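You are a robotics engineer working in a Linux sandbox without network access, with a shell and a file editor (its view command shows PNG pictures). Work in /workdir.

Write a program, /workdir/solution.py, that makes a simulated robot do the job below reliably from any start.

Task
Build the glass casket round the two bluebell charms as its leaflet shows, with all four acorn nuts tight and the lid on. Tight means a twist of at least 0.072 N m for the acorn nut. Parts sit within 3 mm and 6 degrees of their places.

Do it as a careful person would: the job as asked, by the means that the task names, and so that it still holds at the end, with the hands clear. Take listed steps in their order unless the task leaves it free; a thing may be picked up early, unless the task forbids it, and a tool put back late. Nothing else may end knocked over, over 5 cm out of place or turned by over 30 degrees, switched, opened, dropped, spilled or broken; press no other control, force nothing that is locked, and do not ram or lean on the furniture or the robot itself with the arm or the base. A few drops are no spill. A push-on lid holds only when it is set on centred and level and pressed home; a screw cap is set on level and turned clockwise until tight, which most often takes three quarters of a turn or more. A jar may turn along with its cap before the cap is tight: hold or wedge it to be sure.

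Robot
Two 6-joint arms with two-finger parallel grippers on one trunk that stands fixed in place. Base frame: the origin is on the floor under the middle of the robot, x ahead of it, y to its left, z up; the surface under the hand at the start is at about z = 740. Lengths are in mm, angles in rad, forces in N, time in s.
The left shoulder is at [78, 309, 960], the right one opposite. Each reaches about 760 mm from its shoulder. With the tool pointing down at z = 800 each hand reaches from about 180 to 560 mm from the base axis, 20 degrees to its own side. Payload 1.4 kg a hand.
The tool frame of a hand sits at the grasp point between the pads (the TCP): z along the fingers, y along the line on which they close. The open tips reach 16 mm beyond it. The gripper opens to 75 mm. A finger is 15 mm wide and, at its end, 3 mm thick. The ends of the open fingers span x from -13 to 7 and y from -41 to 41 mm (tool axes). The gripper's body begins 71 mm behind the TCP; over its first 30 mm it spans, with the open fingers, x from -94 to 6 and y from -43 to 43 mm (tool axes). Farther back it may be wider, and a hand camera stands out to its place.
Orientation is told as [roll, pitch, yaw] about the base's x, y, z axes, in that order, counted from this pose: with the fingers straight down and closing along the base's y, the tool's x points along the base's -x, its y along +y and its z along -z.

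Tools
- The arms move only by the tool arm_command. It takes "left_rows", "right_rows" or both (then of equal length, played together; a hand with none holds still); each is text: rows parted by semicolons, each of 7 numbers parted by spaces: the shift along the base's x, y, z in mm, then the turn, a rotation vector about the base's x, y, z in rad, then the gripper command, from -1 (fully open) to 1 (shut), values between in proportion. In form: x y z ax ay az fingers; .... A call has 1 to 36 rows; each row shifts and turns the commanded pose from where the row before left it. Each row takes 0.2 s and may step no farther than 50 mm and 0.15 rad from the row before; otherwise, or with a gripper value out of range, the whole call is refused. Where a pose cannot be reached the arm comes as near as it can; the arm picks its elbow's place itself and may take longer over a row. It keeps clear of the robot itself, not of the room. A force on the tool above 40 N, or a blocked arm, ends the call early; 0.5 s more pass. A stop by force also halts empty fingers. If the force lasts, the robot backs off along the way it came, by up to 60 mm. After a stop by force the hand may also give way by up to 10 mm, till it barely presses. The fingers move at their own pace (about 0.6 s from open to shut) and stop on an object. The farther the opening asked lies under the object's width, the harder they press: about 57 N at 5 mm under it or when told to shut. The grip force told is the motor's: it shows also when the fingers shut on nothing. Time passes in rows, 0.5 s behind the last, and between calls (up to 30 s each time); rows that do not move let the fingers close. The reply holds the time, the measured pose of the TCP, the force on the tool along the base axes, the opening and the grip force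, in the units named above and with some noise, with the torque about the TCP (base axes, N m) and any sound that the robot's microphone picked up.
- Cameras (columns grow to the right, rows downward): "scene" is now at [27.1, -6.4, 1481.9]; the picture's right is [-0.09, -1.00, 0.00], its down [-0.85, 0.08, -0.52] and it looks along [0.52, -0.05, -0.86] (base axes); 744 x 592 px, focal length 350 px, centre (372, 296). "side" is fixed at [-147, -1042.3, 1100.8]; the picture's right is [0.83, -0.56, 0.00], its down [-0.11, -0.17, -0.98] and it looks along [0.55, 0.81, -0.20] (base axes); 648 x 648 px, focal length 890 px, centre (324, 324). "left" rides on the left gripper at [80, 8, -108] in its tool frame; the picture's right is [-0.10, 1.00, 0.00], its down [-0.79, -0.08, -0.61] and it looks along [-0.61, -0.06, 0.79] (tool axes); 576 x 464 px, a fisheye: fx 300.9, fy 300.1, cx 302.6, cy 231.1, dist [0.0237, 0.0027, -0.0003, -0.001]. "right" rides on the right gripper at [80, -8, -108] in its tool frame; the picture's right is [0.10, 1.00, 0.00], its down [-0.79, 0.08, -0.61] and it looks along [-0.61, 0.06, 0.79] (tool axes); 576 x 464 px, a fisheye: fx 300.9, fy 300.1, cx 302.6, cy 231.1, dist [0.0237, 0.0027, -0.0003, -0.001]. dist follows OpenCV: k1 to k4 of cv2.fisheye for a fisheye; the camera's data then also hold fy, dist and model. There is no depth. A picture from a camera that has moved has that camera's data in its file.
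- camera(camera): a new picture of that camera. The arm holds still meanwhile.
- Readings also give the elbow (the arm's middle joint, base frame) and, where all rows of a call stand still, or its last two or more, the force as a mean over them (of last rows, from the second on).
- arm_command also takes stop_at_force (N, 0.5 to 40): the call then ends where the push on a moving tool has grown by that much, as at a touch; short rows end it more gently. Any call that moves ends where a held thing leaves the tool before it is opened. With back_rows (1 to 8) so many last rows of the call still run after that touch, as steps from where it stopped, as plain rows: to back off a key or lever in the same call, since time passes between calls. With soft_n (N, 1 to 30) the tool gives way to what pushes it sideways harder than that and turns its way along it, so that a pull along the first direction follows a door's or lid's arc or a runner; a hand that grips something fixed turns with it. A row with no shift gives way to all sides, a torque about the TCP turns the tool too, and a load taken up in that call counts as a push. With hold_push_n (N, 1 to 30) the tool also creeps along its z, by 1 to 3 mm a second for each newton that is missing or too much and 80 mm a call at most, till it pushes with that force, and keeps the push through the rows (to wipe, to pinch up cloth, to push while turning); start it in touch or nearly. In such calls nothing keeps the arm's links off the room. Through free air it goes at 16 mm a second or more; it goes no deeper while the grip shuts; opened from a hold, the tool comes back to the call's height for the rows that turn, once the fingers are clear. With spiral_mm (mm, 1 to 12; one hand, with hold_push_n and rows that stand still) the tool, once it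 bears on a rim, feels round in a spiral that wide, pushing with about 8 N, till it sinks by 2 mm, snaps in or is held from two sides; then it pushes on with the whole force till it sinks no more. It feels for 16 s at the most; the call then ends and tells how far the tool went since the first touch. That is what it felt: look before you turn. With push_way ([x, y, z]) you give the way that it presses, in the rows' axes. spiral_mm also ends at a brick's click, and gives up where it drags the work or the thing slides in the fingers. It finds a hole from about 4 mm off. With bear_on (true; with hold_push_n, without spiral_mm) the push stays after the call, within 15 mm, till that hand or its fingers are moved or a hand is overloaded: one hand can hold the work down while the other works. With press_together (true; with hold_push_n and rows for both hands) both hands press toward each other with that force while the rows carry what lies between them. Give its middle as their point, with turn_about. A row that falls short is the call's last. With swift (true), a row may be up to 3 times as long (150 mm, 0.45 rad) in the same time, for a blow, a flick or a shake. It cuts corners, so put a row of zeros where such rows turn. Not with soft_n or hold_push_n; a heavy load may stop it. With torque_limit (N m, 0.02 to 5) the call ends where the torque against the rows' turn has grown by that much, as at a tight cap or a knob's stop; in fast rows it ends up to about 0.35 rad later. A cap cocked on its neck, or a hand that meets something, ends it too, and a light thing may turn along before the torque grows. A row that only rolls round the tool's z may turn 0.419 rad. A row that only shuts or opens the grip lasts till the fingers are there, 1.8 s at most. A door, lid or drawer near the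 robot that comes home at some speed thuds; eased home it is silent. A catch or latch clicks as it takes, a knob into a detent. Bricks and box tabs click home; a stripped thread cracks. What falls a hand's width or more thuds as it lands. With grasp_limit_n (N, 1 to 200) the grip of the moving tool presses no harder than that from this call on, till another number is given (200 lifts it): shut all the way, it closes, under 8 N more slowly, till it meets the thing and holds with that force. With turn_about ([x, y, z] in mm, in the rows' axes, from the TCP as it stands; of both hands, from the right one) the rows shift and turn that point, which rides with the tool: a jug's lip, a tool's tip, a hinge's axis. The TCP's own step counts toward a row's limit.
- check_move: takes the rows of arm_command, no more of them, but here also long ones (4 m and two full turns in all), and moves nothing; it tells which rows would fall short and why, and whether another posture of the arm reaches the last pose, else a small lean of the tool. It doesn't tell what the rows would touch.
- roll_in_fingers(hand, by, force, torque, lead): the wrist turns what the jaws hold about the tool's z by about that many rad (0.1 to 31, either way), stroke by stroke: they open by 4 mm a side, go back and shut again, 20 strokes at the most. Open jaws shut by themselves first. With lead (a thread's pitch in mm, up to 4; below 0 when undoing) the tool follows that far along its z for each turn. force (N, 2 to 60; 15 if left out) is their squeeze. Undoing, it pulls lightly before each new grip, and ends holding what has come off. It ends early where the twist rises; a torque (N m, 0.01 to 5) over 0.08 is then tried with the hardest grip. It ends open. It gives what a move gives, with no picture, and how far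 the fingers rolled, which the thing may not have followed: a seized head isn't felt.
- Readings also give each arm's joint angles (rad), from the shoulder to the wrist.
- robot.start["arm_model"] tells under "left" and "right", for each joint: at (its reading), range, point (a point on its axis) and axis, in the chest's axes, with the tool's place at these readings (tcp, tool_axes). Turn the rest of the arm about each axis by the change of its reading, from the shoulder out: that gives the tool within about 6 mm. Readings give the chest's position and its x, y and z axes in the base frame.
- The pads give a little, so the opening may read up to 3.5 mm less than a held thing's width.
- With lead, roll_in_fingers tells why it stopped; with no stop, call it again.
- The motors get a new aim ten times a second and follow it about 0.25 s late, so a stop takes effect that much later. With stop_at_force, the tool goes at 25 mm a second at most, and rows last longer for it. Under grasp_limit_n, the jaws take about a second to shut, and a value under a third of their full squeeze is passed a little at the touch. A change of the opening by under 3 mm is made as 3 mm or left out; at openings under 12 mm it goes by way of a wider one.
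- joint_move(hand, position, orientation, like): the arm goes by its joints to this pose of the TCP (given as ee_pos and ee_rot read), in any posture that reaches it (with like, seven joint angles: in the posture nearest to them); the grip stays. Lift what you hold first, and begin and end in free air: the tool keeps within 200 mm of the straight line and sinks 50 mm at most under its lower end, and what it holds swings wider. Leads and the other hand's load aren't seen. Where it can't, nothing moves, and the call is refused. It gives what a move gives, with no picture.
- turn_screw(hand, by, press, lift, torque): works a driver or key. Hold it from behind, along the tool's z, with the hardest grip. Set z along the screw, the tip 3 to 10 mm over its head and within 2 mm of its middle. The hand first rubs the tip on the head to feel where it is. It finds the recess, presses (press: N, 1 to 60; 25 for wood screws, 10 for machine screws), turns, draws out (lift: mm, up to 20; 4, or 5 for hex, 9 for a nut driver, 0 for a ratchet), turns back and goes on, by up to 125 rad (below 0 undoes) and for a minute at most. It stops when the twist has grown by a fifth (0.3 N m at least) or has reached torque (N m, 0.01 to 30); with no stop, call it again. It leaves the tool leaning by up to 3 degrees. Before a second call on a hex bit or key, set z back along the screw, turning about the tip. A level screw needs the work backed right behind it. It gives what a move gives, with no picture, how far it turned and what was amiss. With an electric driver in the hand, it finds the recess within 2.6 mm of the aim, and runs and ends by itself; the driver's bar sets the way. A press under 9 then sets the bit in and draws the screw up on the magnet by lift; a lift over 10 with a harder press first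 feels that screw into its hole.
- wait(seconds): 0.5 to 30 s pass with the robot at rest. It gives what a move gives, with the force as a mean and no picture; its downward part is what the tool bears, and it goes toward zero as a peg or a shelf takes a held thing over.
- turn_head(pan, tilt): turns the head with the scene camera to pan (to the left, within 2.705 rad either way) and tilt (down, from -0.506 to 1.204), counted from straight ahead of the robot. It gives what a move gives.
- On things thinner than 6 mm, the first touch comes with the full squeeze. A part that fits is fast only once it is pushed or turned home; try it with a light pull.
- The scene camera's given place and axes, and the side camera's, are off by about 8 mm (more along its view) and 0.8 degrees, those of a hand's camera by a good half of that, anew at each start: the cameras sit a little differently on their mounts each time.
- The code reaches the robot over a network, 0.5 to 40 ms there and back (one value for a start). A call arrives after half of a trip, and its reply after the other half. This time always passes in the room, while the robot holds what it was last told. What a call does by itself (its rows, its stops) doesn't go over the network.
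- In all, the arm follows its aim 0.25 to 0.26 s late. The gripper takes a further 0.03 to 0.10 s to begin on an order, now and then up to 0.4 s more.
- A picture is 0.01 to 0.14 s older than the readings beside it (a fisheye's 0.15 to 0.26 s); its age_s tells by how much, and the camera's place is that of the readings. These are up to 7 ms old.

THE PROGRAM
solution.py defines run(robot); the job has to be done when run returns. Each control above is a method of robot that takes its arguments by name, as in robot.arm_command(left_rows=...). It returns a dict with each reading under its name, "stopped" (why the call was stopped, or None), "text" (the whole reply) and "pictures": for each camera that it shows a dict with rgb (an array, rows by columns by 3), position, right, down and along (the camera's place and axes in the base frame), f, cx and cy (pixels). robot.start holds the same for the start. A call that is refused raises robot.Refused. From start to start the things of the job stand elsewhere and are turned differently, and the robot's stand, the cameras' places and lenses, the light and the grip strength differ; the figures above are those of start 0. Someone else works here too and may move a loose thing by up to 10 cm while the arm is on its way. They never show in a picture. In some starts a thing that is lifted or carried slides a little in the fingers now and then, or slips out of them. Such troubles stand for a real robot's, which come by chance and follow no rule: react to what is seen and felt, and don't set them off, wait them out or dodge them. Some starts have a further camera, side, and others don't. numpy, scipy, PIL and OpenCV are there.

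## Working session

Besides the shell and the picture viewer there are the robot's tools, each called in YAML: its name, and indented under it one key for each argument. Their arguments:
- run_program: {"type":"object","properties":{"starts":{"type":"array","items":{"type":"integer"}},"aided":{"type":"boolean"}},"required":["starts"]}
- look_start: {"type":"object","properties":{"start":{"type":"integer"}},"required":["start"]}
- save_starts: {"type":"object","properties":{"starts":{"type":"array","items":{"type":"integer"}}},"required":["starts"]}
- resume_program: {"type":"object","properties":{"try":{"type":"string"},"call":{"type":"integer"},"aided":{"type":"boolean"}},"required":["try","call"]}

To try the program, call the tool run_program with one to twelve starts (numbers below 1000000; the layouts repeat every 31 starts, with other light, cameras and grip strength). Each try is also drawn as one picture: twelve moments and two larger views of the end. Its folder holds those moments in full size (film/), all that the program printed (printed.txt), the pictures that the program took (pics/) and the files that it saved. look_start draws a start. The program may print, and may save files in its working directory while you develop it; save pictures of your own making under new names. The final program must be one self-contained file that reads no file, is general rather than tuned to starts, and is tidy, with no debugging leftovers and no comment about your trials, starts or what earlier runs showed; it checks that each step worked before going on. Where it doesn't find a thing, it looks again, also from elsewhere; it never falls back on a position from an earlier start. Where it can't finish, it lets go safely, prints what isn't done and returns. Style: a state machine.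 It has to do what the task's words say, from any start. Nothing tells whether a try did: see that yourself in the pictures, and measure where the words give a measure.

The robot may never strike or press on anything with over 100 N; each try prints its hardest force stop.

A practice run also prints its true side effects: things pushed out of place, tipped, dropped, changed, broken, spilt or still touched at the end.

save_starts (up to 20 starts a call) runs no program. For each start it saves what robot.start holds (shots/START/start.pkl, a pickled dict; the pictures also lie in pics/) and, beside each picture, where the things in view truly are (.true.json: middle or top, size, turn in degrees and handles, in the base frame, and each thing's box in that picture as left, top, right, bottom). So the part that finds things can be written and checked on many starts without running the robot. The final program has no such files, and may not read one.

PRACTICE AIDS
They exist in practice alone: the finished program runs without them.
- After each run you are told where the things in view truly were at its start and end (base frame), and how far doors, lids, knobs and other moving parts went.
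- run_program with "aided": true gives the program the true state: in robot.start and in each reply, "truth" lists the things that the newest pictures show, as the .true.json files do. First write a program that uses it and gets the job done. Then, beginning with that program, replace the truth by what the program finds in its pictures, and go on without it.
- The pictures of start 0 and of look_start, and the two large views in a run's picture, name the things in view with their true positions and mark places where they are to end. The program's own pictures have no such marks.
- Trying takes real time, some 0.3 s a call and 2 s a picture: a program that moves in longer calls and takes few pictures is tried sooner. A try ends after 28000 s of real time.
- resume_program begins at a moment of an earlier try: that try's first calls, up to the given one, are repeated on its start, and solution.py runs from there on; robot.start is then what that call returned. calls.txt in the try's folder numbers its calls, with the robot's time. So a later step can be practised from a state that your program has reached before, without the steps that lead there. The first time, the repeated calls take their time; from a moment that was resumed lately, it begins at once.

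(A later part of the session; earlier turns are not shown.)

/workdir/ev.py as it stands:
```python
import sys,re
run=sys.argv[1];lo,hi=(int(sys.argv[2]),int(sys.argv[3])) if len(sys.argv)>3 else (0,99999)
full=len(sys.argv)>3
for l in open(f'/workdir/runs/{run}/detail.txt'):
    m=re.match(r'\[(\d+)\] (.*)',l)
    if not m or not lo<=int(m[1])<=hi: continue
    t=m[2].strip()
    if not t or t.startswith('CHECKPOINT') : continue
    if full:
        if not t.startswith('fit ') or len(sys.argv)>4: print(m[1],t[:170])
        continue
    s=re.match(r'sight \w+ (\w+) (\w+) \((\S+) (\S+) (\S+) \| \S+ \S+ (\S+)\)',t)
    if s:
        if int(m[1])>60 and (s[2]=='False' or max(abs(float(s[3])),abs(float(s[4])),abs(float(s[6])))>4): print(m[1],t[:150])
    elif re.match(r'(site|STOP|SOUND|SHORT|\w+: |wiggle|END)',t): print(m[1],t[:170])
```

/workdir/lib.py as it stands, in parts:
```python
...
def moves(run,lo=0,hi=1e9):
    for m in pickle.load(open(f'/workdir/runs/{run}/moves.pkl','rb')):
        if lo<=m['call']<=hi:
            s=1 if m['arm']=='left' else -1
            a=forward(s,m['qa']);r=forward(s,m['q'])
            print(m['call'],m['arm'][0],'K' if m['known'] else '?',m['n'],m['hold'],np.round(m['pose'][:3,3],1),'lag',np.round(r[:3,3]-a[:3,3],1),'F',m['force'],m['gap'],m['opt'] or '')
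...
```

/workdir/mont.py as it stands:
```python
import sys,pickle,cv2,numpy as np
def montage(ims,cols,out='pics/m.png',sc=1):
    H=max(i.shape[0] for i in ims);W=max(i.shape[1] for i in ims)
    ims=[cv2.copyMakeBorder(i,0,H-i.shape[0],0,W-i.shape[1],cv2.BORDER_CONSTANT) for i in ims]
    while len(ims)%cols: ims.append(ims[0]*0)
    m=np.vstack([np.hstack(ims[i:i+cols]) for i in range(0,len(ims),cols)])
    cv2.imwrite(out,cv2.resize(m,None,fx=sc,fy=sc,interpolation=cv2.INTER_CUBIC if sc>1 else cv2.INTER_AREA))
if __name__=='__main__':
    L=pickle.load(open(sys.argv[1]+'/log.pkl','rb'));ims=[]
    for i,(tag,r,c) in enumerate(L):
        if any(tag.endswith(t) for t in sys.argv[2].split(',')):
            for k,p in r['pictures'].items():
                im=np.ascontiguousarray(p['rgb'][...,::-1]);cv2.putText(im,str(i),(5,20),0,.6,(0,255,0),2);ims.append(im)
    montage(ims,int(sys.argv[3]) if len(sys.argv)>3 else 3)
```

View /workdir/pics/m.png

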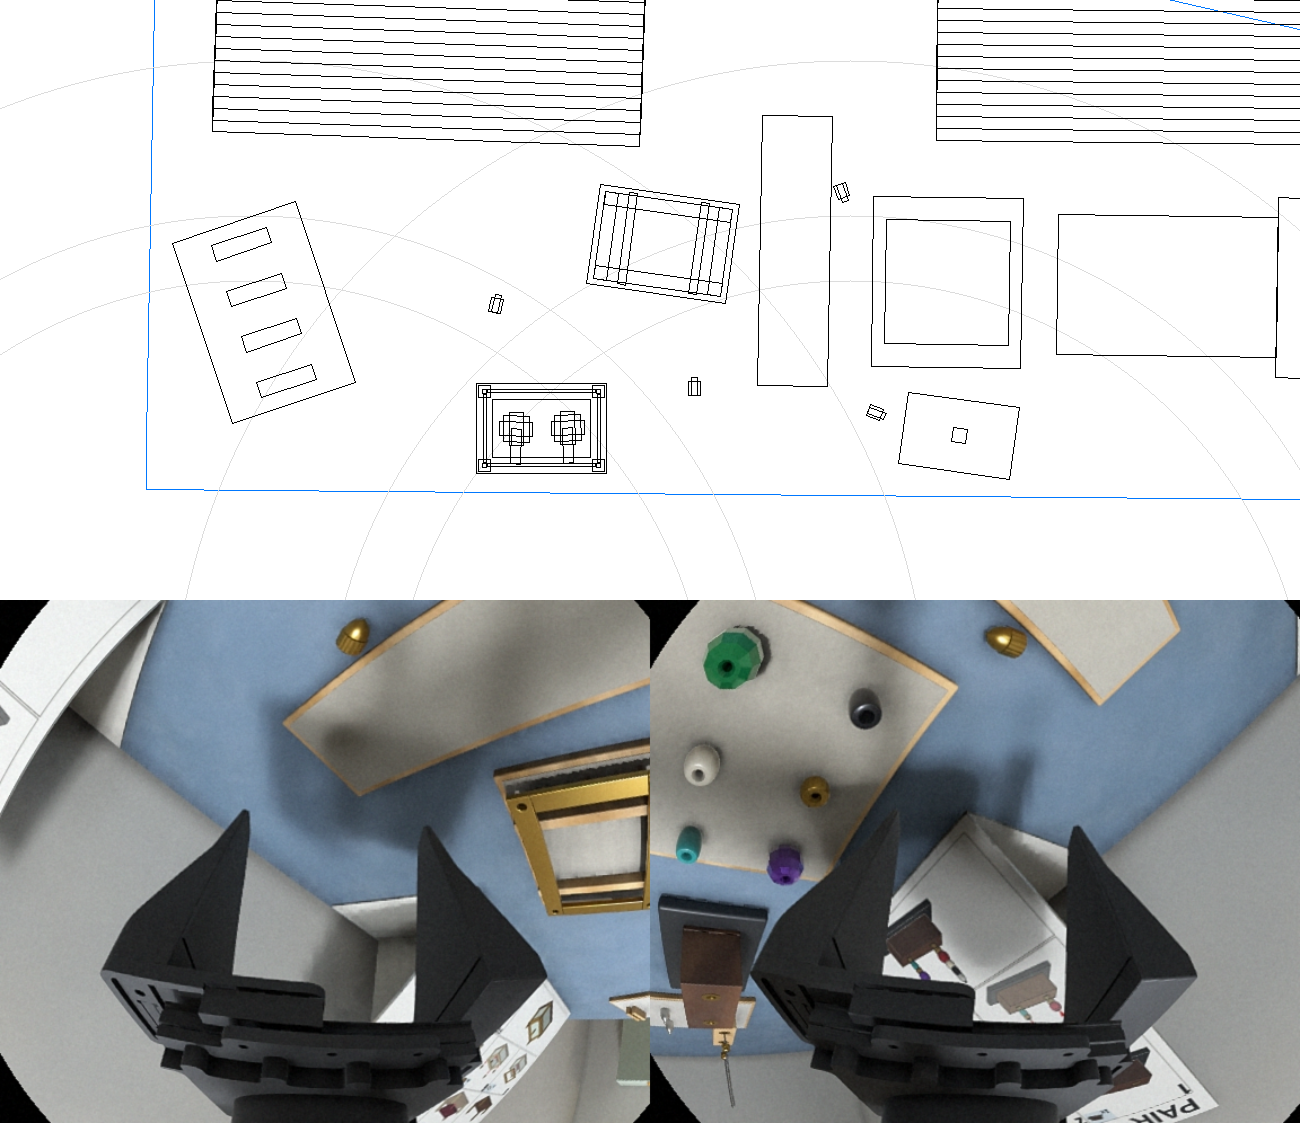

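```bash
cd /workdir && python3 ev.py 046_start146 415 490 | cut -c1-200 | head -70; cat src/h_worker.py
```

```text
416 sight left base True (0.50 0.59 0.14 | 0.00 0.00 0.30) 11 11
416 miss [ 1.9  -0.69  4.07] [-0.46 -0.34  0.42]
426 sight left base True (-0.40 -0.32 -0.46 | 0.00 0.00 0.15) 11 11
426 miss [-1.64  0.88 -2.82] [0.05 0.22 0.17]
436 sight left base True (0.59 0.63 0.27 | 0.00 0.00 0.47) 11 11
436 miss [-0.4   3.42 -2.72] [0.71 0.24 0.08]
452 entry 0.25 (2.06 -2.08 0.25 | -0.83 -0.88 0.08)
459 end -2.27 (5.23 -8.66 -2.27 | -1.82 -2.35 -0.32)
464 sight left base True (-0.96 -3.49 -0.06 | 0.00 0.00 2.69) None 13
466 sight left base True (-0.48 -0.36 0.08 | 0.00 0.00 0.33) 13 13
466 inspect short pane 0.19 153 (0.21 -0.29 14.67 | -0.08 -0.57 0.10)
466 fit_panes: the short pane is not in its place
466 STATE recover 1017 738.0
466 STATE check_parts 1017 738.0
466 STATE fit_cushion 1017 738.0
466 STATE fit_charms 1017 738.0
466 STATE fit_panes 1017 738.0
466 take short pane right tilt 0 cost 0.03 (387.5 -99.9 766.4 yaw -161.4 slant 0.6) -> (387.3 -100.2 751.7 yaw -161.5 slant 0.0)
469 sight right base True (0.99 -0.11 0.29 | 0.00 0.00 -0.40) 13 13
469 confirm short pane 0.27 (-2.97 -0.90 -0.00 | 0.47 0.15 -0.28)
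475 fit_panes: the short pane was missed by the fingers
475 STATE recover 1033 761.2
477 sight right base True (0.04 1.01 -0.20 | 0.00 0.00 -0.04) 13 13
477 pane base 0.11 (-0.15 1.07 -0.25 | -0.44 -0.16 -0.04)
481 sight left rack True (0.56 1.04 -0.06 | 0.00 0.00 0.08) None 14
481 pane rack 0.29 (-10.82 -2.26 -0.01 | -0.35 -0.16 -0.00)
481 recover: the short pane is not found
481 STATE recover 1047 779.5
484 sight right base True (0.25 0.56 -0.03 | 0.00 0.00 -0.02) 13 13
484 pane base 0.12 (-0.73 0.40 -0.06 | -0.46 -0.21 -0.00)
487 sight left rack True (0.01 -0.19 0.19 | 0.00 0.00 -0.10) 14 14
487 pane rack 0.3 (-17.06 -5.12 0.23 | -0.90 -0.20 -0.11)
487 recover: the short pane is not found
487 STATE recover 1065 805.5


# ---------------------------------------------------------------- fetching and seating parts

RADIUS = {"charm": 36, "nut": 22}


class Worker(Surveyor):
    """Handles single parts, looking before each grasp and each fit."""

    site = attempt = None

    def confirm(self, view, thing):
        """Corrects a part's pose by a look from just above it. Tells how far off it was."""
        before, carrier = thing.pose, self.carrier(thing)
        if carrier is not None:
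            if not sight(self, view, carrier) and not sight(self, view, carrier, within=110):
                raise Lost(carrier)
            spread = (2, 0.3, 0.05, 0.01, 0.002, 0.005) if thing.kind in PANES else (1, 1, 0.3, 0.01, 0.01, 0.02)
            fit = refine([view.brass(400) if thing.kind == "charm" else view], thing.shape, thing.pose, spread, 4, axes=thing.pose[:3, :3])
            say('   confirm', thing.kind, fit.score, dif(thing.pose, fit.pose))
            thing.pose, found = fit.pose, fit.score > 0.18
        elif thing.kind == "nut":
            found = self.confirm_nut(view, thing)
        elif thing.kind == "charm":
            view = view.lit(thing.place)
            starts = slide(view, thing.shape, [thing.pose], span_of(view, thing.middle, 6))
            fit = best(refine([view], thing.shape, T, (3, 3, 1, 0.002, 0.002, 0.03), 4, thing.pose) for T in starts)
            say('   confirm charm', fit.score, fit.pose is not None and dif(thing.pose, fit.pose))
            found = fit.score > 0.18
            thing.pose = fit.pose if found else thing.pose
        elif rests(thing.kind, thing.pose):
            found = sight(self, view, thing, 25)
        else:
            fit = search(view, thing.shape, thing.pose, 25)
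            found = fit.score > 0.25
            thing.put(fit.pose if found else thing.pose)
        if not found:
            raise Lost(thing)
        return norm(thing.place - before[:3, 3])

    def confirm_nut(self, view, nut):
        match, move = outline_match(view.brass(), nut.pose, span_of(view, nut.middle, 6))
        line = view.ray(view.pixel(nut.middle) + move) @ view.pose[:3, :3].T
        miss = np.cross(line, np.cross(view.pose[:3, 3] - nut.middle, line))
        say('   confirm nut', match, miss)
        if match < 0.35:
            return False
        nut.views = nut.views + [view]
        fit = fit_nut(self.scene, nut.views, nut.middle, 7, stands(nut))
        say('   refit nut', fit.score, dif(nut.pose, fit.pose))
        if fit.pose[:3, 2] @ nut.pose[:3, 2] < 0.9:
            nut.pose = fit.pose
            raise Trouble("a nut lies otherwise than it seemed to")
        nut.pose = shift(*miss[:2]) @ nut.pose
        return True

    def take_hold(self, thing, plan):
        arm, grip = plan.arm, plan.grip
        say('take', thing.kind, arm.name, 'tilt', round(grip.tilt / DEG), 'cost', plan.cost, show(thing.pose), '->', show(plan.target))
        arm.grip, self.attempt = 1 - grip.opening / 37.5, (thing, plan)
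        for _ in range(3):
            arm.travel(above(arm, thing.pose @ grip.pose, {"nut": 28, "charm": 28, "rack": 60}.get(thing.kind, 42)))
            if self.confirm(arm.look(), thing) < 8:
                break
        if arm.spare(thing.pose @ grip.pose) < 3:
            raise Trouble("the %s is out of reach" % thing.kind)
        grasp(arm, thing, grip)
        arm.plan, arm.origin, arm.sliding, arm.returns = plan, thing.pose, False, 0
        return arm

    def fetch(self, thing, plan):
        """Picks a part up the way that the plan says, and lifts it clear."""
        arm, carrier = self.take_hold(thing, plan), self.carrier(thing)
        if carrier is not None:
            seat, carrier.anchor = carrier.parts.pop(thing), None
            if carrier.kind == "rack":
                thing.groove = seat
        if thing.kind == "charm" or stands(thing):
            self.measure_hold(arm)
        arm.rise(30)
        return arm

    def measure_hold(self, arm):
        """Looks where a charm or nut has come to sit between the pads, while its height is still known."""
        arm.send([], hold=1)
        thing, view = arm.held, arm.look()
        T = arm.pose @ arm.hold
        fit = refine([view.brass(400) if thing.kind == "charm" else view], thing.shape, T, (2, 0.3, 0.1, 0.005, 0.005, 0.04), 6,
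                     axes=rz(heading(arm.pose @ pose(DOWN))))
        say('   gripped', thing.kind, fit.score, fit.count, dif(arm.hold, inv(arm.pose) @ fit.pose))
        if fit.score > 0.2:
            arm.hold = inv(arm.pose) @ fit.pose

    def check_hold(self, arm, view, loose=1.0):
        """Corrects the pose of the held part, which may have slid down or swung between the pads."""
        thing, T = arm.held, arm.pose @ arm.hold
        if thing.kind in (*PANES, "nut"):
            return
        spread, axes = np.array((3, 1, 3, 0.03, 0.05, 0.02)) * loose, arm.pose[:3, :3]
        if thing.kind == "charm":
            view, spread, axes = view.brass(400), (0.3, 0.2, 0.5, 0.005, 0.02, 0.01), rz(heading(arm.pose @ pose(DOWN)))
        elif facing(view, T) < 0.35:
            spread = spread / 5
        fit, pads = refine([view], thing.shape, T, spread, 6, axes=axes), arm.pose @ shift(1, 0, 13)
        starts = [shift(z=-drop) @ pads @ pose(ry(swing)) @ inv(pads) @ T
                  for drop in np.arange(0, 9, 1.5) for swing in np.arange(-24, 25, 3) * DEG]
        starts = [start for start in starts if facing(view, start) > 0.05]
        rivals = [refine([view], thing.shape, start, spread, 6, axes=axes) for start in slide(view, thing.shape, starts, 1)[:8]]
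        rival = best(rival for rival in rivals if facing(view, rival.pose) > 0.04)
        say('   hold', thing.kind, fit.score, fit.count, dif(arm.hold, inv(arm.pose) @ fit.pose), rival.score, rival.count, rival.pose is not None and dif(fit.pose, rival.pose))
        if rival.score > fit.score + 0.07 and rival.score * rival.count > 1.1 * fit.score * fit.count:
            fit = rival
        if fit.score > 0.2 and (fit is rival or thing.kind != "charm"):
            arm.hold = inv(arm.pose) @ fit.pose

    def set_down(self, arm, target):
        """Sets the held part on the table or its board."""
        thing = arm.held
        arm.travel(above(arm, target @ inv(arm.hold), 25))
        if thing.kind not in SMALL:
            self.check_hold(arm, arm.look(), 1 + (thing.kind == "rim"))
            if arm.spare(target @ inv(arm.hold)) < 5 or arm.room(target @ inv(arm.hold), table=False) < -3:
                arm.hold = inv(arm.plan.grip.pose)
            arm.settle(above(arm, target @ inv(arm.hold), 10), (1.5, 1.5, 4), 1.5 * DEG, 3)
        press_down(arm, target @ inv(arm.hold), 0)
        say('   down', dif(target, arm.pose @ arm.hold))
        release(arm, arm.plan.grip.opening)
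        if thing.kind != "nut" or stands(thing):
            thing.put(flat(*thing.place[:2], target[2, 3] if thing.kind == "rim" else TABLE, heading(thing.pose)))
        thing.studied = False

    def look_again(self, arm, thing):
        """Finds a large part that the hand has just let go of."""
        arm.send([], hold=1)
        view = arm.look()
        if not sight(self, view, thing, 25) and not sight(self, view, thing, within=60, turn=0.5):
            raise Lost(thing)

    def shift_to(self, thing, chosen):
        if chosen is None:
            raise Trouble("no way to move the " + thing.kind)
        self.set_down(self.fetch(thing, chosen), chosen.target)

    def peek(self, arm, hover):
        """Finds the casket from beside a pose in which the held part would hide it."""
        aside = [arm.within_reach(shift(*side * unit(hover[:2, 1]), rise) @ hover) for rise in (15, 45) for side in (90, -90)]
        for T in sorted(aside, key=lambda T: 1000 * (arm.spare(T) < 8 or arm.room(T) < 12) + 10 * T[2, 3] + arm.distance(T[:3, 3]))[:2]:
            arm.travel(T)
            view = arm.look()
            self.check_hold(arm, view)
            if sight(self, view, self.base, 12, 0.25) or sight(self, view, self.base, within=110, turn=0.8):
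                return
        raise Lost(self.base)

    def line_up(self, arm, seat, height, within, holder=None):
        """Brings the held part to that height over its seat in the casket, by looks. Gives the hand's pose at the seat."""
        holder, hides, clear = holder or self.base, arm.held.kind in COVERS, STUD_TOP + 3 - seat[2, 3]
        hover = max(height + 16, clear + 3)

        def goal(z):
            return shift(z=z) @ holder.pose @ seat @ inv(arm.hold)

        if hides:
            self.peek(arm, goal(hover))
        arm.travel(above(arm, goal(0), hover))
        for k in range(6):
            view = arm.look()
            self.check_hold(arm, view)
            if k == 0 and arm.held.kind in PANES:
                say('   offset', pane_offset(view, arm.held))
                arm.hold = arm.hold @ shift(pane_offset(view, arm.held))
            if not sight(self, view, holder, 5 if k or hides else 12, 0.25) and not hides:
                raise Lost(holder)
            miss = between(arm.pose @ arm.hold, goal(height) @ arm.hold)
            say('   miss', miss[:3], miss[3:] / DEG)
            if k and norm(miss[:2]) < within * (0.9 + 0.1 * k) and abs(miss[5]) < within / 60 and abs(miss[2]) < 2.5:
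                break
            if arm.spare(goal(0)) < 2:
                raise Trouble("the %s cannot be seated as it is held" % arm.held.kind)
            if k == 0:
                if height < clear - 3:
                    arm.settle(goal(clear + 1), (within, within, 2.5), 0.8 * DEG, 5)
                arm.glide(goal(height + 1), pace=6, hold=1)
            arm.settle(goal(height), (0.6 * within, 0.6 * within, 1.5), within / 90, 8)
            if arm.push > 10 and arm.pose[2, 3] > goal(height + 2)[2, 3]:
                # It bears on something, so it hangs lower in the fingers than it seemed to.
                height = arm.pose[2, 3] - goal(0)[2, 3] + 3
                say('   bears', height)
                arm.rise(5, 4)
            arm.send([], hold=1)
        holder.anchor = None
        return goal(0)

    def insert(self, arm, seat, entry, within, press=3.0, holder=None):
        """Slides the held part to its seat. `entry` is how far above it the part begins to go in."""
        for attempt in range(3):
            goal = self.line_up(arm, seat, entry + 3 + 3 * attempt, within, holder)
            inside = shift(z=entry - 3) @ goal
            short = press_down(arm, inside, 1, beyond=1)
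            say('   entry', short, dif(inside, arm.pose))
            for radius in (3.5, 5.0):
                if short > 0.5:
                    wiggle(arm, radius)
                    short = press_down(arm, inside, 2, beyond=1, follow=False)
                    say('   wiggle', short, dif(inside, arm.pose))
            if short <= 0.5:
                short = press_down(arm, goal, press)
                say('   end', short, dif(goal, arm.pose))
                if short < np.clip(entry / 3.5, 2, 4):
                    return arm.relax(9)
            arm.rise(entry + 14 + goal[2, 3] - arm.pose[2, 3], 6)
        raise Trouble("the %s does not go to its seat" % arm.held.kind)

    def inspect(self, arm, thing):
        """From above a part in the casket, and then from the side, looks how it sits. Gives its pose in the casket."""
        arm.send([], hold=1)
        views, roll = [], wrap(heading(arm.pose @ pose(DOWN)) - arm.azimuth(thing.place))
        for turn in (None, roll - 1.3 * np.sign(roll), roll / 2, -roll / 2):
            if turn is not None:
                arm.travel(arm.viewpoint(thing.middle, turn, distance=70))
            view = arm.look()
            if sight(self, view, self.base, 12, 0.25) or sight(self, view, self.base, within=60):
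                views.append(view)
            if len(views) == 2:
                break
        if not views:
            raise Lost(self.base)
        for view in views if thing.kind != "rim" else ():
            register(view, self.base)
        if thing.kind in PANES:
            spread, starts = (1, 1, 3, 0.02, 0.02, 0.005), [shift(z=z) @ thing.pose for z in range(0, 46, 3)]
        else:
            views = [view.lit(thing.place) for view in views]
            spread, starts = (3, 3, 2, 0.05, 0.05, 0.08), [thing.pose] + slide(views[0], thing.shape, [thing.pose], 16, True)
        fits = [refine(views, thing.shape, T, spread, 6) for T in starts]
        fit = best(fits) if best(fits).score > fits[0].score + 0.03 else fits[0]
        say('   inspect', thing.kind, fit.score, fit.count, dif(self.base.parts[thing], inv(self.base.pose) @ fit.pose))
        if fit.score < 0.18:
            del self.base.parts[thing]
            raise Lost(thing)
        return inv(self.base.pose) @ fit.pose

    def let_go(self, arm):
        """Lowers what the hand holds until it bears on something, and opens the hand."""
        drop = next((z for z in range(0, 300, 2) if arm.room(shift(z=-z) @ arm.pose) < 0), 0)
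        press_down(arm, shift(z=-drop) @ arm.pose, 0)
        release(arm, arm.plan.grip.opening, 60)

    def put_back(self, arm):
        """Returns the held part to where it can lie."""
        thing = arm.held
        if thing.kind in PANES:
            rack = self.scene.one("rack")
            self.insert(arm, thing.groove, 12, 0.9, 1, rack)
            release(arm, 14)
            rack.parts[thing] = thing.groove
        elif arm.sliding:
            release(arm, arm.plan.grip.opening, 60)
        elif thing is self.base or thing.kind == "rim" and rests("rim", arm.origin):
            self.set_down(arm, arm.origin)
        else:
            poses = [T for T, _ in self.resting_poses(thing) if reach_cost(arm, T @ inv(arm.hold)) < 5 and arm.room(T @ inv(arm.hold), table=False) > 5]
            if not poses:
                raise Trouble("no place to put the %s down" % thing.kind)
            self.set_down(arm, poses[0])

    def spots(self, thing, count=24, arms=None, yaw=0.0):
        """Poses at free places on the table that lie well for the arms, with what speaks against each."""
        casket = self.site or self.base
        free = np.minimum(self.scene.free_around(GRID, [thing]), casket.distance(np.c_[GRID, np.full(len(GRID), TABLE + 4)]) - 25)
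        if thing.kind in SMALL:
            free -= RADIUS[thing.kind]
        else:
            outline = apply(flat(0, 0, 0, yaw), frame(*thing.solids[:, 1, :2].max(0), 0, 16))[:, :2]
            cells = (GRID[:, None] + outline - GRID[0]) / GRID_PITCH
            chart = free.reshape(-1, int(np.ptp(GRID[:, 1]) / GRID_PITCH) + 1)
            free = np.minimum(free, map_coordinates(chart, cells.T, order=1).min(0) - 4)
        near = np.min([norm(GRID - shoulder(arm.side)[:2], axis=1) for arm in arms or self.arms], axis=0)
        far = np.max([norm(GRID - shoulder(arm.side)[:2], axis=1) for arm in self.arms], axis=0)
        cost = (np.maximum(near - 380, 0) + np.maximum(260 - near, 0)) / 25 + np.maximum(far - 400, 0) / 150
        cost += np.maximum(20 - free, 0) / 5 + np.maximum(70 - self.scene.inside(GRID), 0) / 12 * (thing.kind == "nut")
        cost[free < 0] = np.inf
        found = []
        for _ in range(count):
            i = cost.argmin()
            if cost[i] < np.inf:
                found.append((flat(*GRID[i], TABLE, yaw), cost[i]))
                cost[norm(GRID - GRID[i], axis=1) < 30] = np.inf
        return found

    def resting_poses(self, thing, ways=None, arms=None):
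        """Other poses on the table, with their costs; with `ways`, those from which one of these leads on."""
        yaws = np.arange(12) * np.pi / 6
        if thing.kind not in SMALL:
            poses = [(T @ pose(rz(turn)), cost) for yaw in yaws[:6] + heading(self.scene.one("rim board").pose)
                     for T, cost in self.spots(thing, 16, arms, yaw) for turn in HALVES]
        elif thing.kind == "nut" and not stands(thing):
            poses = [(lying(T[:2, 3], yaw, TABLE), cost) for T, cost in self.spots(thing, arms=arms) for yaw in yaws]
        else:
            poses = [(T @ pose(rz(yaw)), cost) for T, cost in self.spots(thing, arms=arms) for yaw in yaws]
        poses = [(T, cost + (0 if ways is None else onward_cost(ways, T)) + 10 * (norm(T[:3, 3] - thing.place) < 25)) for T, cost in poses]
        return sorted((entry for entry in poses if entry[1] < np.inf), key=lambda entry: entry[1])

    def put_aside(self, thing):
        if thing.kind in SMALL and not thing.studied:
            self.study(thing)
        self.shift_to(thing, plan(self, thing, self.resting_poses(thing)))

    def plan_for(self, thing, seats):
        """A plan that takes a part to one of its seats in the casket, if need be after laying it down elsewhere."""
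        targets = [(self.base.pose @ seat, 0) for seat in seats]
        for k in range(4):
            if thing.kind in SMALL and not thing.studied and self.carrier(thing) is None:
                self.study(thing)
            choices = seating_grips(thing)
            chosen = plan(self, thing, targets, choices, end_cost=seating_cost)
            if chosen is not None and (chosen.cost < 20 + 10 * k or self.carrier(thing) is not None):
                return chosen
            staging = plan(self, thing, self.resting_poses(thing, endings(self, thing, targets, choices)))
            if staging is not None:
                self.shift_to(thing, staging)
            elif chosen is not None:
                return chosen
            else:
                self.free(thing)
        raise Trouble("no way to bring the %s to its seat" % thing.kind)
```

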